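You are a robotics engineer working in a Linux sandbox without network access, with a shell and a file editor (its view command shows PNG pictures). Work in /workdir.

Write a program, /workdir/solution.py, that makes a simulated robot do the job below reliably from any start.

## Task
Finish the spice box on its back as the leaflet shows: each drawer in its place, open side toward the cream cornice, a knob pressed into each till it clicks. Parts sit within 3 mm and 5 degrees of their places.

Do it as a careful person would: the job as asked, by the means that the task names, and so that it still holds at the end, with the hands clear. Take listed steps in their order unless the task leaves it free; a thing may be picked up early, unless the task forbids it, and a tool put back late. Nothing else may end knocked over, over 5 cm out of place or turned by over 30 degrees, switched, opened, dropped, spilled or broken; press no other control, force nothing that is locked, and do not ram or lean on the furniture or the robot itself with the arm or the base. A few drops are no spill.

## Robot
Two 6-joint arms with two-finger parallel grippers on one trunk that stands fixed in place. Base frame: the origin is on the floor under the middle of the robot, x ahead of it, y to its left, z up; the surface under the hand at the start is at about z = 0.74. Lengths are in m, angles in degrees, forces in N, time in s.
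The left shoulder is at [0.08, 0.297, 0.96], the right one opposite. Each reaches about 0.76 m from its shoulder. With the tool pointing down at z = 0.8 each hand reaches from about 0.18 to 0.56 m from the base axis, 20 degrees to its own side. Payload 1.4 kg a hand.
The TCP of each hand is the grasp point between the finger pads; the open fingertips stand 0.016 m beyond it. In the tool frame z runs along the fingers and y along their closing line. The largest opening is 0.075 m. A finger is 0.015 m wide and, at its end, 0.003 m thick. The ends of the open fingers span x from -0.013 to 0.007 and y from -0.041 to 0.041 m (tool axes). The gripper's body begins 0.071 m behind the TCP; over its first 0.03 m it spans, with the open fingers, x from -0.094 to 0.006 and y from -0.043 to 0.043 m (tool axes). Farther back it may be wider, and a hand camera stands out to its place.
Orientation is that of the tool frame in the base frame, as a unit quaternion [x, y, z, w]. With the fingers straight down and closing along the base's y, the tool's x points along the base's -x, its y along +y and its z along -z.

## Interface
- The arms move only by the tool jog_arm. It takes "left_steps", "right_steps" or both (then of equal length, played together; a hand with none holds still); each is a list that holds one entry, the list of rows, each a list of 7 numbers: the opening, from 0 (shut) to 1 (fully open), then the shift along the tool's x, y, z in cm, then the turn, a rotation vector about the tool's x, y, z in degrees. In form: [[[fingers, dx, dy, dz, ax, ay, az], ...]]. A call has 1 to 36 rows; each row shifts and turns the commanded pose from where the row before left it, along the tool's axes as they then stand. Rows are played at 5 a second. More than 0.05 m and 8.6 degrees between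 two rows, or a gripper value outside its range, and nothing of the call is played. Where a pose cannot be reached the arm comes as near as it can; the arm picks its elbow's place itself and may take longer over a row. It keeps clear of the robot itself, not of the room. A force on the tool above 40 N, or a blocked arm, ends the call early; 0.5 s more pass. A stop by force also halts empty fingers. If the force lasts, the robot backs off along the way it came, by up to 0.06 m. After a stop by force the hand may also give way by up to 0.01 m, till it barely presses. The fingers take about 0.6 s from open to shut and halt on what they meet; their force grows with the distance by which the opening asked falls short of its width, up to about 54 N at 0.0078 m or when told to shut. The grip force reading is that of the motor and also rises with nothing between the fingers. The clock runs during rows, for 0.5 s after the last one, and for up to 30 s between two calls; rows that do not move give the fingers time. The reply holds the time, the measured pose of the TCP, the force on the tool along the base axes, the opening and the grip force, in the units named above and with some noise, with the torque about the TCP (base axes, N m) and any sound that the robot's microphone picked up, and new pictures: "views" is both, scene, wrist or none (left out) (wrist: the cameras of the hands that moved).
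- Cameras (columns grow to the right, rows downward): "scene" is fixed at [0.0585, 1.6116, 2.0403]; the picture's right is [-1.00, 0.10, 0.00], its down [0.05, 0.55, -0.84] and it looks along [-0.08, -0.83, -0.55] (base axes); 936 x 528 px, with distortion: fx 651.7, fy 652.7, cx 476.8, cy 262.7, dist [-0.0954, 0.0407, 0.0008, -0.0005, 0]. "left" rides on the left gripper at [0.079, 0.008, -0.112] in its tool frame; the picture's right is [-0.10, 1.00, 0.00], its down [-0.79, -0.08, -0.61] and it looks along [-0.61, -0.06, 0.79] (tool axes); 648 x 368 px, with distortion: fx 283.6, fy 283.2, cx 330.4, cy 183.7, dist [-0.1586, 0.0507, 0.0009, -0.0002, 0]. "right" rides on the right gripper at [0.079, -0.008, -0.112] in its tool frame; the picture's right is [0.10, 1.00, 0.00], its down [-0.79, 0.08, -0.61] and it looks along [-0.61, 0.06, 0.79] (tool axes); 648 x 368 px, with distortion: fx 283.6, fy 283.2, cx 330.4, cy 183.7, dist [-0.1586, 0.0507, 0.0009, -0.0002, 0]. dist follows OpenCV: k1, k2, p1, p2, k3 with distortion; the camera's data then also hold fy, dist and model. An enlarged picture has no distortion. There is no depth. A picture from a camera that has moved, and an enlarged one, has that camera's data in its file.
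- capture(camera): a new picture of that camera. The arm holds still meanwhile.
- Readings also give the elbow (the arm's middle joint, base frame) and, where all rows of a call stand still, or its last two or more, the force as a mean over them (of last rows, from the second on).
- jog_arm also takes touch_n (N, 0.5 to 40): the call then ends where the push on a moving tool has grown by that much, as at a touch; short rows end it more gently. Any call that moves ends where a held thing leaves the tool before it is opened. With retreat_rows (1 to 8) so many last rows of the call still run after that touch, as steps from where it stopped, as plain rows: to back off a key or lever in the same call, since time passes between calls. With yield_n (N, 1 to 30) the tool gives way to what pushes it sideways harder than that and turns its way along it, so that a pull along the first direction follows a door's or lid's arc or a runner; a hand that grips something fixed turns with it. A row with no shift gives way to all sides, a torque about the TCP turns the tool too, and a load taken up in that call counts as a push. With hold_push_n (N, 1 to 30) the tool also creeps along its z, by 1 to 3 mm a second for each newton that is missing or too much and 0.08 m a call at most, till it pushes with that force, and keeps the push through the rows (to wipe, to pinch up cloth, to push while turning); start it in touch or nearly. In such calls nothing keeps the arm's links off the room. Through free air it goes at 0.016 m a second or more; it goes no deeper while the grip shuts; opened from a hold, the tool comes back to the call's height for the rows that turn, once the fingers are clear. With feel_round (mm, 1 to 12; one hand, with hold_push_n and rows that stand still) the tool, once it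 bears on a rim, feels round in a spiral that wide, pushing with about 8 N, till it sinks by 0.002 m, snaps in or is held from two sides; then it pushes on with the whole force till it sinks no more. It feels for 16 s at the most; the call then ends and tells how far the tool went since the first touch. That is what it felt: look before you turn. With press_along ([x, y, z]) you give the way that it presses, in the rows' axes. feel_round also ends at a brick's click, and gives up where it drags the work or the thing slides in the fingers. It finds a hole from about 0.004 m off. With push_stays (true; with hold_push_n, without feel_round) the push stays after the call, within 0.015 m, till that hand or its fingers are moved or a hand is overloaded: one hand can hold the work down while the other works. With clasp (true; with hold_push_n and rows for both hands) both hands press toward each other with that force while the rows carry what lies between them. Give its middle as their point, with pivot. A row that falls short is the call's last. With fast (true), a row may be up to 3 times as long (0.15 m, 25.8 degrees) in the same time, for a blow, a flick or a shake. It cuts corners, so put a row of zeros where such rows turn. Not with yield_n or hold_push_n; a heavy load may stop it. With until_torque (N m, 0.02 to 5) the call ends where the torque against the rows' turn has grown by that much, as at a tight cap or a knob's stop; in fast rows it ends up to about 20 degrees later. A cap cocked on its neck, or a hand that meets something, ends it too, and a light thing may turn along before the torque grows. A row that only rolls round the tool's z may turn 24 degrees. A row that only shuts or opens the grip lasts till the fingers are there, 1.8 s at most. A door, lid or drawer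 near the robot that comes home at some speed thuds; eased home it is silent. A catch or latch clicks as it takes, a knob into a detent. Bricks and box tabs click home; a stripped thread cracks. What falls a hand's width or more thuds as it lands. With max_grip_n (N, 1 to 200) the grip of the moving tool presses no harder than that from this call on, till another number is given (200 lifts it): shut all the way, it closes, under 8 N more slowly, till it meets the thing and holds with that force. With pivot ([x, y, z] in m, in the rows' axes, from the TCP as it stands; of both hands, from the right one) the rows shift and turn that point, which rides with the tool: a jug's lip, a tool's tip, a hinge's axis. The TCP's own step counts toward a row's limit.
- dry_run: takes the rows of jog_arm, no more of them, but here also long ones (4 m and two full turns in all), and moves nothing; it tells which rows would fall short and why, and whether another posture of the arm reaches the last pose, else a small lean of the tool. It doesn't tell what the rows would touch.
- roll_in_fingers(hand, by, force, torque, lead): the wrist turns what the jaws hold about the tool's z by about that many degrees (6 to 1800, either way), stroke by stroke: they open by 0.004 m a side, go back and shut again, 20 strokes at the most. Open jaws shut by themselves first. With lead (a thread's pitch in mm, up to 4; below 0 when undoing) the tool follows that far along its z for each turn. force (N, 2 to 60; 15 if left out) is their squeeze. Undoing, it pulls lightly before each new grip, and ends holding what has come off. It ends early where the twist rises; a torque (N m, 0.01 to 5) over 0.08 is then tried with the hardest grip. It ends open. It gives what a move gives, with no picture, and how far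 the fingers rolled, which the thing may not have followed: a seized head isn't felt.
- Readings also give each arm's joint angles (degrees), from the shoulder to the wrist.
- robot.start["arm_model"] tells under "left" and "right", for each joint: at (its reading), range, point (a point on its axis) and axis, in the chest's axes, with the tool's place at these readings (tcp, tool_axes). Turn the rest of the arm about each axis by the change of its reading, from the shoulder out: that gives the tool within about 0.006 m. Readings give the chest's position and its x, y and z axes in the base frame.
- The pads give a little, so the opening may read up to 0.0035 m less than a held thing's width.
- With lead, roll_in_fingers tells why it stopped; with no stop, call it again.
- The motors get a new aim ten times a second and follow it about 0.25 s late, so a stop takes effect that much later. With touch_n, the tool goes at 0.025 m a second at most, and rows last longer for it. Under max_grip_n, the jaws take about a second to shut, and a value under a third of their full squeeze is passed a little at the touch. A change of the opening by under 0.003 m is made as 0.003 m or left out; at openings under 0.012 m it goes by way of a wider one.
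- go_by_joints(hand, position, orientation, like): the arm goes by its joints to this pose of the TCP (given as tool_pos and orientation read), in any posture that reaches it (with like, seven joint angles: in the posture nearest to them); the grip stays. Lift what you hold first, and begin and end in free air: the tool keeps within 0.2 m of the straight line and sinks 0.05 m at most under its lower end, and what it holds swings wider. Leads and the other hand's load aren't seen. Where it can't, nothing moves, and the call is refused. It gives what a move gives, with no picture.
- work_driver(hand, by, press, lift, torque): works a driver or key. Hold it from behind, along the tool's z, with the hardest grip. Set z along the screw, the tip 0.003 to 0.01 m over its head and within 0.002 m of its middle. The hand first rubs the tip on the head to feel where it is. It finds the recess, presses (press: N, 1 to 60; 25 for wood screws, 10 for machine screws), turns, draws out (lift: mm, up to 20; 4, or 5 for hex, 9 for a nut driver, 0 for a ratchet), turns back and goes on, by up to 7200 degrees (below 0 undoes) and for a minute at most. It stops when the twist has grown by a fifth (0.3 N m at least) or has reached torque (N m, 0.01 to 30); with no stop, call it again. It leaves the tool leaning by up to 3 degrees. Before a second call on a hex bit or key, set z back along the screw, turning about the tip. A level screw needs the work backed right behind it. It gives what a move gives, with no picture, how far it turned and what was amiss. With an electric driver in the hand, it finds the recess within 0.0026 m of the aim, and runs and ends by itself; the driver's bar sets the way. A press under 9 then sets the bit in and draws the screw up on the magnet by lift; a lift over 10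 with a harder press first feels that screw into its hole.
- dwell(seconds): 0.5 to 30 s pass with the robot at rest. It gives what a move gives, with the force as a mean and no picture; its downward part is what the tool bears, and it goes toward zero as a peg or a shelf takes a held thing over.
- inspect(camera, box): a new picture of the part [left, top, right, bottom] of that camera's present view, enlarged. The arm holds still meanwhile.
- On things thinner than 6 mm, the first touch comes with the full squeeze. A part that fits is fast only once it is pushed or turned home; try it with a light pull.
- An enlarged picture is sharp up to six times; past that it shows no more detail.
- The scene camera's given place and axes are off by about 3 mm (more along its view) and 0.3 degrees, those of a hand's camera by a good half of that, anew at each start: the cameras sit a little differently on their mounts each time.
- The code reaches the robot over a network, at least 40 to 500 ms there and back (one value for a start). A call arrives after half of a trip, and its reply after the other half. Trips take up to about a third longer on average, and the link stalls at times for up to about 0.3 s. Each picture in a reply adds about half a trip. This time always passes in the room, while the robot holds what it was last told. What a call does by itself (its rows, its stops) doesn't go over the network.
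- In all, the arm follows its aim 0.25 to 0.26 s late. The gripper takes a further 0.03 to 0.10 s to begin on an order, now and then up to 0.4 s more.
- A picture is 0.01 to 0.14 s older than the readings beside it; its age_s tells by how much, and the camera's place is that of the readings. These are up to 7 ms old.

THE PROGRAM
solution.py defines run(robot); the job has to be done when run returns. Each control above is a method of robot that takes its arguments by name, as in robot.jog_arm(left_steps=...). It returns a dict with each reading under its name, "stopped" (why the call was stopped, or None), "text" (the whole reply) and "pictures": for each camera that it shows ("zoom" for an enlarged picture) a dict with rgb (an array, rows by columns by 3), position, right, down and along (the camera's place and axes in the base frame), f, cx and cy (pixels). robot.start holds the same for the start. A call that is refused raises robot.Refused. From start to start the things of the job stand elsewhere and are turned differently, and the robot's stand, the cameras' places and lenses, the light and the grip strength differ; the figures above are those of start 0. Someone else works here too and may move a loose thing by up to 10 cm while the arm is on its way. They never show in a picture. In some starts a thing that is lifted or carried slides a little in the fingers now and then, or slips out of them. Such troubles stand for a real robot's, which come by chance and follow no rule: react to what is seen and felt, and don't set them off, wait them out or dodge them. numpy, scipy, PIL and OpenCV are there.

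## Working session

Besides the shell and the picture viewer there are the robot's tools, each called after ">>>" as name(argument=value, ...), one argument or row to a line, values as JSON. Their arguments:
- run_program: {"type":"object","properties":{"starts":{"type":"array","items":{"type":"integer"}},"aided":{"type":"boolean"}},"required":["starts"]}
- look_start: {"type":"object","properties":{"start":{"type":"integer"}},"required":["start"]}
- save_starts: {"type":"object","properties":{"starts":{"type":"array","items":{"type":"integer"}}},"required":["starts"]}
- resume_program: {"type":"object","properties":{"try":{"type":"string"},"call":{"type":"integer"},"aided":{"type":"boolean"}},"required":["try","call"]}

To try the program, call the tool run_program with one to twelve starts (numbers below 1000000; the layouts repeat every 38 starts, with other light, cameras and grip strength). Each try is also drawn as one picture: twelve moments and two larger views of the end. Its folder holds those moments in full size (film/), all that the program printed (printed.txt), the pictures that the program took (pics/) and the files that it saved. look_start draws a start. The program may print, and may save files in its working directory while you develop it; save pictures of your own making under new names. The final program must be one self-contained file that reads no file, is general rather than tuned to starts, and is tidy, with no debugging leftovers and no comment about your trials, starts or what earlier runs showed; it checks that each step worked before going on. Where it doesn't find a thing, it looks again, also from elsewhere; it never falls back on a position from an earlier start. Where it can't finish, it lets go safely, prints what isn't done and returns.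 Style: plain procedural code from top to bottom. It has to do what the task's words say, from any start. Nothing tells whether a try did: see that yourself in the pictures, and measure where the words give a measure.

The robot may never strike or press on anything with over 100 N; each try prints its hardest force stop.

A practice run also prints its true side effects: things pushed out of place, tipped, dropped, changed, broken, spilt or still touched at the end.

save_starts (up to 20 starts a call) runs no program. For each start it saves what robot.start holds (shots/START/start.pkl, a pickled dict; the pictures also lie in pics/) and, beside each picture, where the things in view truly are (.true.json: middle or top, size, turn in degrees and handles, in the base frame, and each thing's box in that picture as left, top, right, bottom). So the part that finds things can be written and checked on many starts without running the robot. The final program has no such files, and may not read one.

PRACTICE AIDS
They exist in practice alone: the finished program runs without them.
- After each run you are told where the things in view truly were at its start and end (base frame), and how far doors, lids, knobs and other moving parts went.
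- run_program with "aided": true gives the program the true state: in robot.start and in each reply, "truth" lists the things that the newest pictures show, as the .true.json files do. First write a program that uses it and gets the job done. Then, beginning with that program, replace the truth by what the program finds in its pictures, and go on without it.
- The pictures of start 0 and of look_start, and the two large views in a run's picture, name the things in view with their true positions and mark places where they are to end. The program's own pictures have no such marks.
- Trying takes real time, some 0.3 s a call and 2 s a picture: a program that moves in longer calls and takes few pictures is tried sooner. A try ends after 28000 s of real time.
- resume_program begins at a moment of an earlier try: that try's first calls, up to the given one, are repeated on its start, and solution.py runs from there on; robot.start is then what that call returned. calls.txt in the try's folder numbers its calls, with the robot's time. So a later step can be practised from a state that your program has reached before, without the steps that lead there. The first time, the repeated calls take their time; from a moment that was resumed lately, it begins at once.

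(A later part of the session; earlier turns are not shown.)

```bash
cd /workdir; ls; cat build.py; cat b.sh; cat src/p2_vision.py
```

```text
b.sh
build.py
dev
grid.py
mont.py
pics
runs
shots
solution.py
src
src_023
src_025
src_026
src_027
src_028
src_029
start0
v
import sys,re
parts=sys.argv[1:]; final='final' in parts
src=''.join(open(f'/workdir/src/{p}.py').read() for p in ['p1_base']+([] if final else ['dbg'])+[p for p in parts if p!='final'])
if final: src=''.join(l for l in src.splitlines(True) if not l.rstrip().endswith('#dbg'))
open('/workdir/solution.py','w').write(src); compile(src,'solution.py','exec'); print(len(src.splitlines()),'lines')
cd /workdir; python3 build.py p2_vision p3_things p4_plan p5_work ${1:-t_run}


# ---------------------------------------------------------------- pictures and edges

def project(shot, points):
    """Pixels for points of the box's frame."""
    return pixels(shot, carried(inverse(shot.pose), points))


def pixels(lens, local):
    depth = np.maximum(local[..., 2], MM)
    x, y = local[..., 0] / depth, local[..., 1] / depth
    k1, k2, p1, p2 = lens.dist[:4]
    radius = np.minimum(x * x + y * y, 4)
    scale = 1 + k1 * radius + k2 * radius ** 2
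    return np.stack([x * scale + 2 * p1 * x * y + p2 * (radius + 2 * x * x),
                     y * scale + p1 * (radius + 2 * y * y) + 2 * p2 * x * y], -1) * lens.focus + lens.centre


def sample(image, spots, smooth=True):
    if spots.size == 0:
        return np.zeros(spots.shape[:-1] + image.shape[2:], image.dtype)
    grid = np.clip(spots, -9, 4000).reshape(-1, spots.shape[-2], 2).astype(np.float32)
    values = cv2.remap(image, grid, None, cv2.INTER_LINEAR if smooth else cv2.INTER_NEAREST,
                       borderMode=cv2.BORDER_REPLICATE)
    return values.reshape(spots.shape[:-1] + image.shape[2:])


def in_view(shot, spots):
    return sample(shot.free, spots, False) > 0


def in_the_open(arm, points, eyes):
    """Which points neither the box nor the robot's beam hides from the eyes."""
    back = inverse(arm.body)
    return ~(crossed(points, eyes, CARCASS - 4 * MM * UP) | crossed(points, eyes, CORNICE)
             | crossed(carried(back, points), carried(back, eyes), grown(BEAM, 12 * MM)))


def visible(shot, points):
    return in_view(shot, project(shot, points)) & in_the_open(shot.arm, points, shot.pose[:3, 3])


def develop(arm, picture):
    """A picture with its camera's true pose and a mask of where the hand does not cover it."""
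    told = pose(Rotation.from_matrix(np.c_[picture["right"], picture["down"], picture["along"]]).as_matrix(),
                picture["position"] - arm.shoulder - arm.lens_bias)
    seat = inverse(forward(arm.joints) @ arm.mount) @ told
    shot = SimpleNamespace(arm=arm, joints=arm.joints, way=arm.way, seat=seat, rgb=picture["rgb"],
                           pose=camera_at(arm, arm.joints, arm.way) @ seat, zoom=picture["f"] / 284,
                           focus=np.array([picture["f"], picture.get("fy", picture["f"])]),
                           centre=np.array([picture["cx"], picture["cy"]]), dist=picture.get("dist", np.zeros(5)))
    shot.grain = max(1, shot.zoom / 2)
    shot.tone = cv2.GaussianBlur(np.sqrt(shot.rgb.astype(np.float32) / 255), (0, 0), 0.7 * shot.grain)
    shot.tool = tool_now(arm)
    covered = np.zeros(shot.rgb.shape[:2], np.uint8)
    for part in hand_parts(arm.opening):
        cv2.fillConvexPoly(covered, cv2.convexHull(project(shot, carried(shot.tool, part)).astype(np.int32)), 1)
    shot.free = (cv2.distanceTransform(1 - covered, cv2.DIST_L2, 3) > 4 * shot.zoom).astype(np.uint8)
    cv2.rectangle(shot.free, (0, 0), (covered.shape[1] - 1, covered.shape[0] - 1), 0, 6)
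    return shot


def photograph(job, arm, around=None):
    """A picture from a hand, whole or enlarged around some points."""
    if around is None:
        shot = develop(arm, job.robot.capture(camera=arm.name)["pictures"][arm.name])
    else:
        spots = pixels(arm.lens, carried(inverse(camera_at(arm, arm.joints, arm.way)), around))
        size = np.array(arm.lens.rgb.shape[1::-1])
        half = size / 2 * np.clip((np.ptp(spots, axis=0) / size).max(), 1 / 6, 0.7)
        centre = np.clip((spots.min(0) + spots.max(0)) / 2, half, size - half)
        box = np.r_[centre - half, centre + half].round().astype(int).tolist()
        shot = develop(arm, job.robot.inspect(camera=arm.name, box=box)["pictures"]["zoom"])
    keep(job, shot)  #dbg
    return shot


def rectangle(low, high, z):
    ring = [(low[0], low[1], z), (high[0], low[1], z), (high[0], high[1], z), (low[0], high[1], z)]
    return [(ring[k], ring[(k + 1) % 4]) for k in range(4)]


def circle(centre, radius, count):
    """Points on a level circle, with their directions."""
    angles = np.arange(count) * 2 * np.pi / count
    outward = np.c_[np.cos(angles), np.sin(angles), 0 * angles]
    return np.c_[centre + radius * outward, np.cross(UP, outward)]


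def dotted(lines, step):
    """Points along lines, with their directions."""
    dots = []
    for a, b in np.array(lines, float):
        count = max(3, int(length(b - a) / step))
        dots.append(np.c_[a + np.outer((np.arange(count) + 0.8) / (count + 0.6), b - a), [unit(b - a)] * count])
    return np.vstack(dots)


def face_lines():
    lines = rectangle(*CARCASS, 0)
    for x, y in CELLS.values():
        half = np.array([23.4, 23.3 if x > 0 else 32.5])
        lines += rectangle(((x, y) - half) * MM, ((x, y) + half) * MM, 0)
    return lines


def box_outline(with_board):
    """What gives the box's edges that an eye sees, with or without those of the board on which it lies."""
    sides = [((CARCASS[0, 0], y, 0), (CARCASS[0, 0], y, BOARD)) for y in CARCASS[:, 1]]
    dots = [dotted(face_lines() + sides + rectangle(*CORNICE, CORNICE[1, 2])[1:2], 6 * MM),
            dotted(rectangle(*CARCASS, -75 * MM), 11 * MM)]
    if with_board:
        dots += [dotted(rectangle(*RACK, RACK[1, 2]) + rectangle(*PLANK, -75.6 * MM)
                        + rectangle((-0.09, -0.15), (0.1, 0.15), -75.6 * MM), 11 * MM)]
        dots += [circle((-0.145, 0.05 * k, RACK[1, 2]), 3.8 * MM, 8) for k in range(-3, 4)]
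    dots = np.vstack(dots)
    return lambda eye: dots[~crossed(dots[:, :3], eye, CARCASS)]


BOX, BOX_AND_BOARD = box_outline(False), box_outline(True)


def edges_in(shot, frame, outline):
    """An outline's points that a picture shows: in their own frame, as pixels, and the pixels' normals."""
    dots = outline(carried(inverse(frame), shot.pose[:3, 3]))
    placed = carried(frame, np.array([dots[:, :3], dots[:, :3] + 0.1 * MM * dots[:, 3:]]))
    spots, ahead = project(shot, placed)
    shown = visible(shot, placed[0])
    return dots[shown, :3], spots[shown], unit(ahead - spots)[shown, ::-1] * (-1, 1)


def nearest_edges(shot, spots, normals, reach):
    """How far along each normal a picture's edge lies, in grains, and how strong it is."""
    offsets = np.arange(-reach - 1, reach + 1.01, 0.5)
    across = spots[:, None] + offsets[:, None] * normals[:, None] * shot.grain
    along = (normals[:, ::-1] * (-1, 1))[:, None] * shot.grain
    profile = sum(sample(shot.tone, across + k * along) for k in (-1, 0, 1)) / 3
    slope = length(profile[:, 2:] - profile[:, :-2])
    before, peak, after = slope[:, :-2], slope[:, 1:-1], slope[:, 2:]
    merit = peak * (peak >= before) * (peak > after) * np.exp(-0.5 * (offsets[2:-2] / (0.8 * reach)) ** 2)
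    best = np.arange(len(spots)), merit.argmax(1)
    bulge = np.minimum(before[best] - 2 * peak[best] + after[best], -1e-6)
    return offsets[2:-2][best[1]] + np.clip(0.25 * (before[best] - after[best]) / bulge, -0.3, 0.3), merit[best]


def fit(outline, frame, shots, stiffness, reaches):
    """Move a frame till its outline lies on the pictures' edges. Gives the frame, its firmness and the hits."""
    start, firmness, hits = frame, np.zeros((6, 6)), np.zeros(0, bool)
    for reach in reaches:
        slopes, gaps, found = [], [], []
        for shot in shots:
            points, spots, normals = edges_in(shot, frame, outline)
            if len(points):
                gap, merit = nearest_edges(shot, spots, normals, reach)
                nudged = project(shot, carried(frame, points + 1e-5 * np.eye(3)[:, None]))
                push = ((nudged - spots) * normals).sum(-1).T / 1e-5 / shot.grain
                slopes, gaps, found = slopes + [np.c_[np.cross(points, push), push]], gaps + [gap], found + [merit]
        if not slopes:
            break
        slopes, gaps, found = np.vstack(slopes), np.concatenate(gaps), np.concatenate(found) > 0.01
        step, drift = np.zeros(6), untwist(inverse(start) @ frame)
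        for scale in (0.6, 0.4, 0.25, 0.2, 0.2):
            pull = slopes.T * (found / (1 + ((gaps - slopes @ step) / (scale * reach)) ** 2))
            firmness = pull @ slopes
            step = np.linalg.solve(firmness + stiffness, pull @ gaps - stiffness @ drift)
        frame, hits = frame @ twist(step), found & (abs(gaps - slopes @ step) < 0.6)
    return SimpleNamespace(pose=frame, firmness=firmness, hits=hits.sum(), share=hits.sum() / max(len(hits), 1))


def best_slide(shot, frame, outline, reach):
    """The shift in pixels that lays an outline best on a picture's edges, and how well."""
    _, spots, normals = edges_in(shot, frame, outline)
    if len(spots) < 8:
        return np.zeros(2), 0
    spots, normals = spots[::len(spots) // 200 + 1], normals[::len(spots) // 200 + 1]
    tone = cv2.GaussianBlur(shot.tone, (0, 0), shot.grain)
    slides = lattice((-reach, -reach), (reach, reach), 1.5) * shot.grain
    moved = spots + slides[:, None]
    change = length(sample(tone, moved + normals * shot.grain) - sample(tone, moved - normals * shot.grain))
    merit = (np.minimum(change, 0.08) * in_view(shot, moved)).mean(1)
    return slides[merit.argmax()], merit.max()


# ---------------------------------------------------------------- finding the box and learning the arms' errors

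def learn(shot, firmness):
    """Let an arm learn its errors from a picture whose pose is known."""
    weight = np.linalg.inv(np.linalg.inv(firmness + np.eye(6)) + VIEW_SCATTER)
    shot.arm.sights.append((shot.joints, shot.way, shot.pose @ inverse(shot.seat), weight))
    calibrate(shot.arm)


def move_box(job, change):
    """Count all other places from where the box lies since it has been pushed."""
    log("  BOX MOVED", untwist(change) / np.r_[[DEG] * 3, [MM] * 3])  #dbg
    job.board, job.leaflet = change @ job.board, change @ job.leaflet
    job.hunches = [change @ hunch for hunch in job.hunches]
    for thing in job.drawers + job.knobs:
        if thing.pose is not None and not over_block(middle(thing), CARCASS):
            thing.pose = change @ thing.pose
    for shot in job.shots:
        shot.pose = change @ shot.pose
    for arm in job.arms:
        arm.root, arm.body = change @ arm.root, change @ arm.body
        arm.sights = [(joints, way, change @ seen, weight) for joints, way, seen, weight in arm.sights]
    map_room(job)


def box_match(shot, outline, doubt):
    blur = 3 * np.sqrt(np.trace(doubt[3:, 3:])) / length(shot.pose[:3, 3]) * shot.focus[0] / shot.grain
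    frame = np.eye(4)
    if blur > 5:
        slide = best_slide(shot, frame, outline, min(blur, 36))[0] / shot.focus[0]
        frame = shot.pose @ twist([-slide[1], slide[0], 0, 0, 0, 0]) @ inverse(shot.pose)
    return fit(outline, frame, [shot], np.linalg.inv(doubt) / 4, (5, 4, 3, 2, 2) if blur > 5 else (3, 2, 2))


def anchor(job, shot, outline, least):
    """Correct a picture's pose by the box's edges, where at least so many of their points are found."""
    doubt = camera_doubt(shot.arm, shot.joints, shot.way)
    match = box_match(shot, outline, doubt)
    if job.ready and match.share < 0.75:
        pushed = box_match(shot, outline, doubt + np.diag([0, 0, 2 * DEG, 3 * MM, 3 * MM, 0]) ** 2)
        match = pushed if pushed.hits > 1.1 * match.hits else match
    log("  anchor", shot.arm.name, f"hits {match.hits} share {match.share:.2f}", untwist(match.pose) / np.r_[[DEG] * 3, [MM] * 3])  #dbg
    if match.hits < least or match.share < 0.5:
        return False
    camera, move = inverse(match.pose) @ shot.pose, untwist(inverse(match.pose)) * (0, 0, 1, 1, 1, 0)
    if job.ready and (length(move[3:]) > 2.5 * MM or abs(move[2]) > 1.5 * DEG):
        move_box(job, twist(move))
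    shot.pose = camera
    learn(shot, match.firmness)
    return True


def find_box(shot, outline, cameras):
    """Search a picture for the box's face, from some guesses at its camera's turn. Gives the fit's firmness."""
    step = 2 * MM
    pattern = np.zeros((2, 71, 126), np.float32)
    for a, b in (np.array(face_lines())[..., :2] + (0.07, 0.125)) / step:
        cv2.line(pattern[int(a[1] == b[1])], a[::-1].round().astype(int), b[::-1].round().astype(int), 1)
    pattern = [cv2.GaussianBlur(lines, (0, 0), 1) for lines in pattern]
    plan = np.dstack([*np.meshgrid(np.arange(-0.26, 0.26, step), np.arange(-0.42, 0.42, step), indexing="ij"),
                      np.zeros((260, 420))])
    guesses = []
    for camera in cameras:
        shot.pose = camera
        spots = project(shot, plan)
        view, shown = sample(shot.tone[..., 0].copy(), spots), in_view(shot, spots)
        merit = sum(cv2.matchTemplate(np.minimum(abs(np.gradient(view, axis=k)), 0.04) * shown, pattern[k],
                                      cv2.TM_CCOEFF) for k in (0, 1))
        row, column = np.unravel_index(merit.argmax(), merit.shape)
        guesses.append((merit.max(), shift(-plan[row + 35, column + 62]) @ shot.pose))
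    matches = []
    for _, camera in sorted(guesses, key=lambda guess: -guess[0])[:6]:
        shot.pose = camera
        match = fit(outline, np.eye(4), [shot], np.eye(6) * 1e3, (5, 5, 4, 3, 2, 2))
        matches.append((match.hits, match.share, inverse(match.pose) @ camera, match.firmness))
    hits, share, shot.pose, firmness = max(matches, key=lambda match: match[0])
    log("  find_box", shot.arm.name, [(int(m[0]), round(float(m[1]), 2)) for m in matches])  #dbg
    return firmness if hits > (150 if outline is BOX else 230) and share > 0.6 else None


def find_trunk(job):
    """Place the robot's base where the arms' errors put it, and then where the pictures show its beam's front."""
    arms = [arm for arm in job.arms if arm.sights] or job.arms
    first, last = (arms[k].root @ twist(arms[k].errors[STAND]) @ shift(-arms[k].shoulder) for k in (0, -1))
    body, slides = first @ twist(untwist(inverse(first) @ last) / 2), np.arange(-24, 25) * MM
    merit = 0.3 - abs(slides)
    for shot, z in itertools.product(job.shots, BEAM[:, 2]):
        edge = lattice((BEAM[1, 0], -0.42, z), (BEAM[1, 0], 0.42, z), 0.01)
        spots = project(shot, carried(body @ shift(np.outer(slides, (1, 0, 0))), edge))
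        near = length(carried(body, edge) - shot.pose[:3, 3]) < 0.35
        if z == BEAM[1, 2] or carried(inverse(body), shot.pose[:3, 3])[0] > BEAM[1, 0] + 0.05:
            steps = np.gradient(sample(shot.tone, spots).mean(-1), axis=0)
            merit = merit + (np.minimum(abs(steps), 0.02) * (in_view(shot, spots).all(0) & near)).sum(1)
    log("  trunk", len(job.shots), slides[merit.argmax()] / MM, merit.max(), np.median(merit))  #dbg
    for arm in job.arms:
        arm.body = body @ shift((slides[merit.argmax()] * (merit.max() > 1.5 * np.median(merit)), 0, 0))
    map_room(job)


def viewpoints(job, arm, targets, near, far, clear=30 * MM, count=3000):
    """Postures from which the hand's camera sees one of some points over the fingers."""
    draw = job.random.uniform
    targets = np.reshape(targets, (-1, 3))
    targets = targets[job.random.integers(len(targets), size=count)]
    outward = targets - arm.root[:3, 3]
    tools = (turn("z", np.arctan2(outward[:, 1], outward[:, 0]) + draw(-1.7, 1.7, count))
             @ turn("y", np.pi - draw(-0.5, 0.9, count)) @ turn("x", draw(-0.6, 0.6, count)))
    rays = unit(np.c_[draw(-0.3, 0.3, count), draw(-0.45, -0.25, count), np.ones(count)])
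    sighted = carried(arm.mount, rays * draw(near, far, (count, 1)))
    tools[:, :3, 3] = targets - (tools[:, :3, :3] @ sighted[..., None])[..., 0]
    joints, room = joints_for(arm, tools)
    able = (room > 5 * DEG) & (abs(joints[:, 0]) < 80 * DEG) & (joints[:, 1] > -35 * DEG)
    joints = joints[able]
    return joints[free_room(job, arm, joints, np.vstack(hand_points(FULL_OPENING) + (arm.load,))) > clear][:400]


def sighted_from(arm, joints, points, far=0.42):
    """For each posture, which points its camera shows well."""
    cameras = camera_at(arm, joints)
    local, eyes = carried(inverse(cameras), points), cameras[:, None, :3, 3]
    return (in_view(arm.lens, pixels(arm.lens, local)) & (abs(local[..., 0]) < 0.85 * local[..., 2])
            & (length(local) < far) & (unit(eyes - points)[..., 2] > 0.5) & in_the_open(arm, points, eyes))


def meet_box(job, arm):
    """Look from several places till the box is found."""
    side = np.sign(arm.shoulder[1])
    for x, y, z, heading, tilt in ((0.34, 0.14, 1.0, -35, 10), (0.4, 0.08, 1.0, -35, 15), (0.28, 0.1, 1.0, -40, 5),
                                   (0.36, 0.04, 1.0, -55, 15), (0.36, 0.25, 1.0, -50, 10), (0.3, 0.0, 1.0, -30, 5)):
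        tool = shift(np.array([x, side * y, z]) - arm.shoulder) @ turn("z", side * heading * DEG)
        follow(job, arm, backward(tool @ turn("y", np.pi - tilt * DEG))[0], still=2)
        shot = photograph(job, arm)
        errors = np.array([(0, 0, 0, wrist, 0, roll) for wrist in np.arange(-7.5, 8, 3) for roll in (-3.5, 0, 3.5)])
        firmness = find_box(shot, BOX_AND_BOARD, camera_at(arm, shot.joints + errors * DEG) @ shot.seat)
        if firmness is not None:
            arm.root = shift((shot.pose - camera_at(arm, shot.joints))[:3, 3] * (1, 1, 0)) @ arm.root
            learn(shot, firmness)
            for _ in range(3):
                calibrate(arm)
            job.shots.append(shot)
            return True
    return False


def study_box(job, arm, count):
    """Look at the box from the postures about which the arm's errors are least known."""
    marks = lattice(*CARCASS * (1, 1, 0), 0.04)
    postures = viewpoints(job, arm, marks * 0.5, 0.19, 0.36, count=6000)
    postures = postures[sighted_from(arm, postures, marks).mean(1) > 0.7]
    for _ in range(min(count, len(postures))):
        doubt = np.trace(camera_doubt(arm, postures)[:, 3:, 3:], axis1=1, axis2=2)
        best = (np.sqrt(doubt) * (1 - 0.05 * abs(postures - arm.joints).max(1))).argmax()
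        travel(job, arm, postures[best])
        job.shots.append(photograph(job, arm))
        anchor(job, job.shots[-1], BOX_AND_BOARD, 110)
        postures = np.delete(postures, best, 0)


def survey(job, arm, points, wanted):
    """Take pictures till each point has been shown as often as wanted. Gives what is still wanted."""
    postures = viewpoints(job, arm, points[wanted > 0], 0.24, 0.36) if wanted.max() > 0 else []
    if len(postures) == 0:
        return wanted
    shown, chosen = sighted_from(arm, postures, points), []
    for _ in range(9):
        gain = shown @ np.maximum(wanted, 0) ** 2
        if gain.max() < 0.012 * len(points):
            break
        chosen.append(postures[gain.argmax()])
        wanted = wanted - shown[gain.argmax()]
        shown[abs(postures - chosen[-1]).max(1) < 15 * DEG] = False
    while chosen:
        travel(job, arm, chosen.pop(length(np.array(chosen) - arm.joints).argmin()))
        job.shots.append(photograph(job, arm))
        anchor(job, job.shots[-1], BOX if job.ready else BOX_AND_BOARD, 110)
    return wanted
```

```bash
cd /workdir; cat src/p3_things.py
```

```text
# ---------------------------------------------------------------- finding the drawers

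def drawer_shape(wide):
    """A drawer in its own frame: the origin is the middle of its front, x points to its open side."""
    half = 32 if wide else 23
    plate = np.array([(-23, -half, -12), (23, half, 0)]) * MM
    body = np.array([(-22.9, 0.1 - half, -69.3), (22.9, half - 0.1, -12)]) * MM

    def wires(block):
        return [(a, b) for a, b in itertools.combinations(corners(block), 2) if (a != b).sum() == 1]

    block = np.array([(*plate[0, :2], -70 * MM), plate[1]])
    outer = dotted(wires(plate) + [line for line in wires(body) if min(line[0][2], line[1][2]) < plate[0, 2]], 4 * MM)
    facing = 1 * (outer[:, :3] > block[1] - MM) - (outer[:, :3] < block[0] + MM)

    def outline(eye):
        shown = (facing * unit(eye - outer[:, :3])).max(1) > 0.1
        return np.vstack([outer[shown], HOLE[:len(HOLE) * int(unit(eye)[2] > 0.25)]])

    def front(eye):
        dots = outline(eye)
        return dots[dots[:, 2] > -13 * MM]

    return SimpleNamespace(plate=plate, block=block, outline=outline, front=front, solids=[corners(block)],
                           middle=block.mean(0), skin=lattice(*block, 0.024),
                           sides=turn("z", np.arange(0, 360, 180 if wide else 90) * DEG))


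HOLE = circle((0, 0, -0.3 * MM), 4.7 * MM, 16)
NARROW, WIDE = drawer_shape(False), drawer_shape(True)
UPSIDE_DOWN = shift(DRAWER_FOOT) @ turn("x", np.pi)
# The tints of the fronts and of bare wood (red against green, green against blue), less that of the board.
TINTS = {"blue": (-0.32, -0.58), "teal": (-0.97, -0.36), "green": (-0.32, -0.04), "yellow": (0.05, 0.72),
         "purple": (0.28, -0.55), "orange": (0.26, -0.01), "cream": (-0.14, -0.13), "wood": (0.04, 0.08)}


def loose(turning, sliding):
    """The stiffness for a pose that is known to so many degrees and millimetres."""
    return np.diag(np.r_[np.broadcast_to(turning, 3) * DEG, np.broadcast_to(sliding, 3) * MM] ** -2.0)


def loose_in(frame, turning, sliding):
    """The same, with the degrees and millimetres given along the axes in which a frame stands."""
    axes = np.kron(np.eye(2), frame[:3, :3])
    return axes.T @ loose(turning, sliding) @ axes


def best_shots(shots, points, count):
    """The pictures that show some points best."""
    merit = [visible(shot, points).mean() ** 2 * shot.zoom ** 0.5 / length(points.mean(0) - shot.pose[:3, 3])
             for shot in shots]
    return [shots[k] for k in np.argsort(merit)[::-1][:count] if merit[k] > 0.5]


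def plan_grid(z, area=AREA):
    x, y = np.meshgrid(*(np.arange(low, high, 2 * MM) for low, high in area.T), indexing="ij")
    return np.dstack([x, y, np.full_like(x, z)]).astype(np.float32)


def plan_view(shot, grid):
    """A picture's pixels for a level grid, and the weight that each deserves."""
    spots, away = project(shot, grid), shot.pose[:3, 3] - grid
    clear = shot.free.copy()
    beam = carried(shot.arm.body, corners(grown(BEAM, 6 * MM)))
    for solid in (corners(CARCASS), corners(CORNICE), corners(FEET), beam):
        if grid[..., 2].min() < 0:
            paint(clear, shot, solid, 0)
    weight = sample(clear, spots, False) * np.clip(away[..., 2] / length(away) ** 2 / 3.5, 0, 1) ** 2
    return spots, weight.astype(np.float32)


def paint(mask, shot, points, value):
    """Fill the picture of a convex solid."""
    local = carried(inverse(shot.pose), np.linspace(points[:, None], points, 9).reshape(-1, 3))
    local = local[local[:, 2] > 0.4 * length(local)]
    if len(local) > 2:
        cv2.fillConvexPoly(mask, cv2.convexHull(np.clip(pixels(shot, local), -3000, 3000).astype(np.int32)), value)


def peaks(merit, count, apart):
    rows, columns = np.nonzero((merit == cv2.dilate(merit, np.ones((apart, apart)))) & (merit > 0))
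    order = np.argsort(-merit[rows, columns])[:count]
    return zip(rows[order], columns[order])


def drawer_guesses(shots, dropped):
    """Poses at which the pictures agree on a rectangle of a drawer's size, at the height of its upper side."""
    angles = np.arange(18) * 10 * DEG
    lying = shift((-35 * MM, 0, -23 * MM)) @ turn("y", -np.pi / 2)
    on_edge = shift((-35 * MM, 0, -32 * MM)) @ turn("y", -np.pi / 2) @ turn("z", np.pi / 2)
    upright, ends = np.array([np.eye(4), UPSIDE_DOWN][:1 + dropped]), turn("z", np.array([0, np.pi]))
    standing = [(NARROW, 23, 23, upright), (WIDE, 23, 32, upright)]
    flat, tall = [(NARROW, 35, 23, ends @ lying), (WIDE, 35, 32, ends @ lying)], [(WIDE, 35, 23, ends @ on_edge)]
    guesses = []
    levels = [(-6, standing), (-13, standing + tall), (-21, tall), (-30, flat), (-39, flat)]
    for z, kinds in levels + [(46, flat), (64, tall), (70, standing)] * dropped:
        grid = plan_grid(z * MM, AREA if z < 0 else grown(CARCASS[:, :2], 0.05))
        edges, total = np.zeros((18,) + grid.shape[:2], np.float32), 0.3
        for shot in shots:
            spots, weight = plan_view(shot, grid)
            dx, dy = np.gradient(cv2.GaussianBlur(sample(shot.tone, spots), (0, 0), 0.7), axis=(0, 1))
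            xx, xy, yy = (dx * dx).sum(-1), (dx * dy).sum(-1), (dy * dy).sum(-1)
            strength = weight * np.minimum(np.sqrt(xx + yy), 0.03) / (xx + yy + 1e-9) ** 2
            for k, (cos, sin) in enumerate(zip(np.cos(angles).tolist(), np.sin(angles).tolist())):
                edges[k] += strength * (cos * cos * xx + 2 * cos * sin * xy + sin * sin * yy) ** 2
            total = total + weight
        edges /= total
        for shape, a, b, seats in kinds:
            merits = []
            for k, angle in enumerate(angles):
                sides = []
                for quarter, (across, along) in enumerate(((a, b), (b, a))):
                    for sign in (1, -1):
                        line = carried(turn("z", angle + quarter * np.pi / 2),
                                       np.linspace((sign * across, -along, 0), (sign * across, along, 0), 40) / 2)
                        kernel = np.zeros((55, 55), np.float32)
                        np.add.at(kernel, tuple(np.round(line[:, :2] + 27).astype(int).T), 1 / 40)
                        sides.append(cv2.filter2D(edges[(k + 9 * quarter) % 18], -1, kernel))
                merits.append(np.sqrt(np.maximum(sides, 0)).mean(0) + np.sqrt(np.maximum(np.min(sides, 0), 0)))
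            merit, best = np.max(merits, 0), np.argmax(merits, 0)
            for row, column in peaks(merit, 12, 11):
                place = shift(grid[row, column]) @ turn("z", angles[best[row, column]])
                guesses.append((merit[row, column], shape, place @ seats))
    return sorted(guesses, key=lambda guess: -guess[0])


def tint(rgb):
    logs = np.log(np.asarray(rgb, np.float32) + 6)
    return logs[..., :2] - logs[..., 1:]


def board_tint(shots):
    """The board's tint in one camera's pictures."""
    points = lattice((-0.12, -0.38, BOARD), (0.12, 0.38, BOARD), 0.02)
    points = points[abs(points[:, 1]) > 0.17]
    return np.median(np.vstack([tint(sample(shot.rgb, project(shot, points)))[visible(shot, points)]
                                for shot in shots]), 0)


def plate_tint(shape, frame, shots):
    x, y, _ = shape.plate[1] - 4 * MM
    faces = [(UP, [(a, b, 0) for a in (-x, 0, x) for b in (-y, y)])]
    for sign in (1, -1):
        faces += [((sign, 0, 0), [(sign * (x + 4 * MM), b, -5 * MM) for b in (-y, 0, y)]),
                  ((0, sign, 0), [(a, sign * (y + 4 * MM), -5 * MM) for a in (-x, 0, x)])]
    tints = []
    for shot, (normal, points) in itertools.product(shots, faces):
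        if unit(carried(inverse(frame), shot.pose[:3, 3]) - points[0]) @ normal > 0.45:
            placed = carried(frame, np.array(points))
            tints += list(tint(sample(shot.rgb, project(shot, placed)))[visible(shot, placed)] - shot.arm.board_tint)
    return np.median(tints, 0) if tints else np.full(2, 9.0)


def middle(thing):
    return carried(thing.pose, thing.shape.middle)


def worth(match):
    return match.hits * match.share


def fit_drawer(shape, frame, shots):
    match = fit(shape.front, frame, shots, loose(10, 6), (6, 4))
    return fit(shape.outline, match.pose, shots, loose(10, 6), (4, 3, 2, 2))


def find_drawers(job, shots):
    """Give a pose to each lost drawer that the pictures show."""
    offers = []
    for _, shape, frames in drawer_guesses(shots, job.surveyed)[:60]:
        for frame in frames:
            near = best_shots(shots, carried(frame, shape.solids[0]), 8)
            match = fit_drawer(shape, frame, near)
            seen = plate_tint(shape, match.pose, near)
            for drawer in job.drawers:
                unlike = length(seen - TINTS[drawer.name])
                if drawer.shape is shape and unlike < 0.35 and match.share > 0.38 and match.hits > 60:
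                    offers.append((match.share - 0.5 * unlike, drawer, match.pose, seen))
    for merit, drawer, frame, seen in sorted(offers, key=lambda offer: -offer[0]):
        place = carried(frame, drawer.shape.middle)
        if drawer.pose is None and all(other.pose is None or length(middle(other) - place) > 42 * MM
                                       for other in job.drawers):
            drawer.pose, drawer.votes = frame, np.zeros((len(drawer.shape.sides), 2))
            log("  found", drawer.name, f"{merit:.2f}", place / MM, "tint", seen)  #dbg
    for drawer in job.drawers:
        if drawer.pose is not None and not drawer.votes.any():
            judge_sides(job, drawer, shots)
    watch(job, shots)


def refit(drawer, shot):
    return fit(drawer.shape.outline, drawer.pose, [shot], loose(1.5, 3), (5, 3, 2, 2))


def watch(job, shots):
    """Mark each loose drawer that the latest good picture of its place does not show."""
    for shot, drawer in itertools.product(shots, job.drawers):
        if drawer.pose is not None and not drawer.done and drawer.alarms < 2:
            points, eye = carried(drawer.pose, corners(drawer.shape.plate)), shot.pose[:3, 3]
            plain = unblocked(job, points, eye, drawer) & (length(points - eye) < 0.38)
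            if plain.all() and visible(shot, points).mean() > 0.7:
                drawer.missed = refit(drawer, shot).share < 0.25
                if drawer.missed and not over_block(middle(drawer), CARCASS): log("  MISSED", drawer.name, getattr(shot, 'id', 0))  #dbg


def side_grids(shape, frame):
    """A grid of millimetres over each side of a drawer that may be the open one, from the front down."""
    y, z = np.meshgrid(np.arange(-shape.plate[1, 1], shape.plate[1, 1] + MM / 2, MM), np.arange(-12, -68, -1) * MM)
    return np.array([carried(frame @ side, np.dstack([np.full_like(y, 22.9 * MM), y, z])) for side in shape.sides])


def unblocked(job, points, eyes, but):
    """Which points neither the box nor another drawer hides from the eyes."""
    clear = in_the_open(job.arms[0], points, eyes)
    for other in job.drawers:
        if other is not but and other.pose is not None and not other.done:
            back = inverse(other.pose)
            clear &= ~crossed(carried(back, points), carried(back, eyes), grown(other.shape.block, 2 * MM))
    return clear


def openness(rgb):
    """From -1 for a wall, which shows only its grain, to 1 for an opening: shaded corners, a light foot and rims."""
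    shade = cv2.GaussianBlur(np.log(rgb.mean(-1) + 6), (0, 0), 0.7)
    inner = shade[3:53, 5:-5] - shade[3:53, 5:-5].mean(0)
    rough = np.log(abs(inner - inner.mean(1)[:, None]).mean() + 0.001)
    foot = np.median(inner[-15:].mean(0) - inner[:15].mean(0))
    rim = max(np.median(rows[:, 1:3].mean(1) - rows[:, 5:8].mean(1)) for rows in (shade[6:45], shade[6:45, ::-1]))
    return np.clip(0.58 * rough + 0.93 * foot + 1.8 * rim + 1.22, -1, 1)


def beliefs(drawer):
    return drawer.votes[:, 0] / (drawer.votes[:, 1] + 0.4)


def judge_sides(job, drawer, shots):
    """Let each clear view of a side vote on whether it is open, and turn the drawer's frame to the likeliest."""
    for shot in shots:
        match, eye = refit(drawer, shot), shot.pose[:3, 3]
        for k, grid in enumerate(side_grids(drawer.shape, match.pose)[:4 * (match.share > 0.35)]):
            points, away = grid[1::6, 1::4].reshape(-1, 3), eye - grid.mean((0, 1))
            facing = unit(away) @ (match.pose @ drawer.shape.sides[k])[:3, 0]
            quality = min(facing / 0.45, 1) * min(0.2 * shot.zoom ** 0.5 / length(away), 1) * (facing > 0.25)
            rgb = sample(shot.rgb, project(shot, grid)).astype(np.float32)
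            soft = cv2.blur(rgb, (5, 5))[5:-3, 3:-3]
            foreign = (length(tint(soft) - shot.arm.board_tint - TINTS["wood"]) > 0.24) & (soft.max(-1) > 80)
            if (quality > 0.3 and foreign.mean() < 0.03
                    and (visible(shot, points) & unblocked(job, points, eye, drawer)).all()):
                drawer.votes[k] += quality * openness(rgb), quality
    best = beliefs(drawer).argmax()
    drawer.pose, drawer.votes = drawer.pose @ drawer.shape.sides[best], np.roll(drawer.votes, -best, 0)
    log("  sides", drawer.name, best, beliefs(drawer))  #dbg


def side_known(drawer):
    """Whether the open side has been seen, or all the others have been seen to be walls."""
    first, other = beliefs(drawer)[0], beliefs(drawer)[1:].max()
    return first > 0.4 and other < 0.1 or first > -0.15 and other < -0.4


# ---------------------------------------------------------------- finding the knobs and the leaflet

def knob_shape():
    """A knob in its own frame: the origin is the middle of its head, the peg points along -z."""
    profile = np.array([(6.95, 0), (6.05, 5.45), (4.55, 9.53), (2.88, 10.42), (-2.88, 10.42), (-3.97, 9.73),
                        (-7.25, 5.66), (-10.1, 5.46), (-14.3, 7.45), (-14.4, 3.97), (-22.9, 3.97), (-24.3, 2.68)]) * MM
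    levels = np.arange(6.85, -24.2, -0.4) * MM
    radii = np.interp(-levels, -profile[:, 0], profile[:, 1])
    slopes = np.diff(profile[:, 1]) / np.diff(profile[:, 0])
    slopes = slopes[np.searchsorted(-profile[:, 0], -levels) - 1][1::2]
    rims = np.vstack([circle((0, 0, z), radius, int(4 * radius / MM) + 8) for z, radius in profile[1:]])

    def outline(eye):
        z, radius = levels[1::2], radii[1::2]
        cosine = (radius + slopes * (eye[2] - z)) / max(length(eye[:2]), 1e-6)
        dots = [rims]
        for sign in (1, -1):
            angle = np.arctan2(eye[1], eye[0]) + sign * np.arccos(np.clip(cosine, -1, 1))
            outward = np.c_[np.cos(angle), np.sin(angle)]
            dots.append(np.c_[radius[:, None] * outward, z, unit(np.c_[slopes[:, None] * outward, 0 * z + 1])]
                        [abs(cosine) < 1])
        dots = np.vstack(dots)
        way = eye - dots[:, :3]
        start = (dots[:, :2] * way[:, :2]).sum(1, keepdims=True) / (way[:, :2] ** 2).sum(1, keepdims=True)
        steps = np.c_[(levels - dots[:, 2:3]) / np.where(abs(way[:, 2:]) < 1e-6, 1e-6, way[:, 2:]), -start]
        passed = dots[:, None, :3] + steps[..., None] * way[:, None]
        inside = np.interp(-passed[..., 2], -profile[:, 0], profile[:, 1], 0, 0) - length(passed[..., :2])
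        return dots[inside.max(1) < 0.05 * MM]

    solids = [np.vstack([circle((0, 0, z), radius, 12)[:, :3] for z, radius in part])
              for part in (profile[[1, 2, 3, 4, 6]], profile[7:9], profile[9:])]
    return SimpleNamespace(outline=outline, solids=solids, skin=np.vstack(solids)[::2], middle=-5 * MM * UP)


KNOB = knob_shape()


def redness(shot):
    """How much redder than the board each pixel is."""
    return tint(shot.tone ** 2 * 255)[..., 0] - shot.arm.board_tint[0]


def in_red(shot):
    """The picture with edges only where a knob's colour ends."""
    red = cv2.GaussianBlur(np.clip(redness(shot), -0.05, 0.25), (0, 0), 0.5 * shot.grain)
    return SimpleNamespace(**{**vars(shot), "tone": np.dstack([0.4 * red] * 3)})


def over_block(points, block):
    return ((points[..., :2] > block[0, :2]) & (points[..., :2] < block[1, :2])).all(-1)


def floor_under(job, points):
    on_board = over_block(carried(inverse(job.board), points), PLANK)
    return np.where(over_block(points, CARCASS), 0, np.where(on_board, BOARD, TABLE))


def levelled(frame):
    """A level frame at a knob's head, with x toward its peg."""
    return shift(frame[:3, 3]) @ turn("z", np.arctan2(-frame[1, 2], -frame[0, 2]))


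def lying_knob(job, place, heading, tilt=KNOB_LEAN):
    """A knob on the board or the table, with its peg toward a heading."""
    place = np.array(place, float)
    place[..., 2] = floor_under(job, place) + 10.6 * MM
    return shift(place) @ turn("z", heading) @ turn("y", -tilt)


def slid(shape, frame, shot, reach, level=True):
    """A pose, moved by up to a reach to where a picture's edges suit it best."""
    centre, eye = carried(frame, shape.middle), shot.pose[:3, 3]
    scale = carried(inverse(shot.pose), centre)[2] / shot.focus[0]
    move = shot.pose[:3, :2] @ best_slide(shot, frame, shape.outline, min(reach / scale / shot.grain, 50))[0] * scale
    ray = unit(centre + move - eye)
    return shift(move - ray * move[2] / ray[2] if level and ray[2] < -0.3 else move) @ frame


def fit_knob(frame, shots, keys, turning, sliding):
    """Fit a knob first by its colour's outline and then by all its edges."""
    match = fit(KNOB.outline, frame, keys, loose((turning, turning, 0.1), sliding), (6, 4, 3))
    return fit(KNOB.outline, match.pose, shots, loose((turning, turning, 0.1), 1.5), (2, 2))


def laid_flat(match, shot):
    """A knob's fit at the lean with which it rests on a flat top, unless a picture speaks against that."""
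    start = levelled(match.pose) @ turn("y", -KNOB_LEAN)
    flat = fit(KNOB.outline, start, [shot], loose_in(start, (0.02, 0.02, 3), 1.5), (3, 2, 2))
    end_on = unit(carried(inverse(start), shot.pose[:3, 3]))[2] > 0.9
    suits = abs(start[2, 2] - match.pose[2, 2]) < 0.32 and (end_on or flat.share > match.share - 0.12)
    return flat if suits else match


def keyed(place, shots):
    """The pictures in which a knob at a place stands out best; the box is too much like it in colour."""
    return shots if place[2] > -20 * MM else [in_red(shot) for shot in shots]


def knob_at(job, place, shots, reach=0.0):
    """The best fit of a knob with its head near a place, turned any way."""
    keys = keyed(place, shots)
    starts = list(lying_knob(job, [place] * 10, np.arange(10) * np.pi / 5))
    starts += [shift(high * MM * UP) @ lying_knob(job, place, 0, tilt) for high, tilt in ((-3.6, np.pi), (5, 0))]
    if reach and shots:
        starts += [slid(KNOB, start, keys[0], reach) for start in starts]
    matches = [fit(KNOB.outline, start, keys, loose((20, 20, 0.1), 3), (6, 4, 3)) for start in starts]
    matches.sort(key=lambda match: -match.share)
    return max((fit_knob(match.pose, shots, keys, 10, 2) for match in matches[:4]), key=lambda match: match.share)


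def red_spots(job, shots):
    """Places on the board and the table at which the pictures agree on a knob's colour."""
    grid = plan_grid(0)
    grid[..., 2] = np.minimum(floor_under(job, grid), BOARD) + 10 * MM
    merit, total = 0, 0.15
    for shot in shots:
        covered = SimpleNamespace(**{**vars(shot), "free": shot.free.copy()})
        for drawer in job.drawers:
            if drawer.pose is not None:
                paint(covered.free, shot, carried(drawer.pose, corners(grown(drawer.shape.block, MM))), 0)
        spots, weight = plan_view(covered, grid)
        merit, total = merit + weight * np.clip(sample(redness(shot), spots), 0, 0.2), total + weight
    merit = cv2.GaussianBlur(merit / total, (0, 0), 2.5)
    return [(grid[peak].astype(float), merit[peak]) for peak in peaks(merit * (merit > 0.06), 16, 9)]


def odd_spots(job, shots):
    """Places on the filled box at which something covers part of a drawer's front."""
    spots = []
    for drawer in job.drawers:
        half = drawer.shape.plate[1, :2] - 2 * MM
        grid = plan_grid(0, np.array([-half, half]) + np.array(CELLS[drawer.name]) * MM)
        views = [(sample(shot.rgb, project(shot, grid)), visible(shot, grid), shot.arm) for shot in shots]
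        odd = [np.where(shown, length(tint(rgb) - arm.board_tint - TINTS[drawer.name]), np.nan)
               for rgb, shown, arm in views if shown.mean() > 0.6]
        if drawer.done and odd:
            odd = cv2.GaussianBlur(np.nan_to_num(np.fmin.reduce(odd)).astype(np.float32), (0, 0), 2)
            spots += [(grid[peak] + 10 * MM * UP, 0.1) for peak in peaks(odd * (odd > 0.18), 2, 7)]
    return spots


def is_new(job, frame, but=None):
    place = carried(frame, KNOB.middle)
    return all(knob is but or knob.pose is None or length(middle(knob) - place) > 15 * MM for knob in job.knobs)


def find_knobs(job, shots):
    """Give poses to lost knobs where the pictures plainly show one, and note the hunches that remain."""
    offers = []
    for place, merit in red_spots(job, shots) + odd_spots(job, shots):
        near = [shot for shot in shots if unblocked(job, place, shot.pose[:3, 3], None)]
        near = best_shots(near, place + lattice((-1, -1, 0), (1, 1, 0), 1) * 12 * MM, 5)
        match = knob_at(job, place, near, 16 * MM * (place[2] > 0))
        log("   spot", place / MM, f"{merit:.3f} {match.share:.2f} {match.hits}", match.pose[:3, 3] / MM, match.pose[:3, 2])  #dbg
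        likely = 3 * MM < match.pose[2, 3] - floor_under(job, place) < 28 * MM
        offers.append((match.share * likely, merit, match.pose if likely else lying_knob(job, place, 0)))
    job.hunches, lost = [], [knob for knob in job.knobs if knob.pose is None]
    for share, merit, frame in sorted(offers, key=lambda offer: -offer[0] - 5 * offer[1]):
        if lost and is_new(job, frame):
            if (share > 0.58 or merit > 0.115) and frame[2, 3] < -20 * MM:
                lost.pop(0).pose = frame
            else:
                job.hunches.append(frame)


def find_leaflet(job, shots):
    """Place the leaflet's lower edge by where its bright sheet ends."""
    slope = np.array([np.cos(63 * DEG), 0, np.sin(63 * DEG)])
    rim = np.array([(0, y) for y in np.linspace(-0.19, 0.19, 12)]
                   + [(s, y) for s in (0.02, 0.05, 0.08) for y in (-0.21, 0.21)])
    inward = np.where(rim[:, :1] == 0, slope, -np.sign(rim[:, 1:]) * (0, 1, 0)) * 7 * MM
    points = rim[:, :1] * slope + rim[:, 1:] * (0, 1, 0)
    places = lattice((0.14, -0.16, -0.2), (0.32, 0.16, 0.2), 0.008)
    frames = shift(np.c_[places[:, :2], np.full(len(places), TABLE)]) @ turn("z", places[:, 2] * 2)
    merit, total = 0, 5
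    for shot in best_shots(shots, lattice((0.22, -0.15, TABLE), (0.22, 0.15, TABLE), 0.02), 8):
        spots = [project(shot, carried(frames, points + sign * inward)).reshape(-1, 41 * len(points), 2)
                 for sign in (1, -1)]
        light, shown = shot.tone[..., 2].copy(), in_view(shot, spots[0]) & in_view(shot, spots[1])
        step = np.clip(sample(light, spots[0]) - sample(light, spots[1]), -0.08, 0.08)
        merit = merit + (step * shown).reshape(len(frames), -1).sum(1)
        total = total + shown.reshape(len(frames), -1).sum(1)
    if np.max(merit / total) > 0.03:
        job.leaflet = frames[(merit / total).argmax()]
    log("  leaflet", np.max(merit / total), untwist(job.leaflet) * 1000)  #dbg
```

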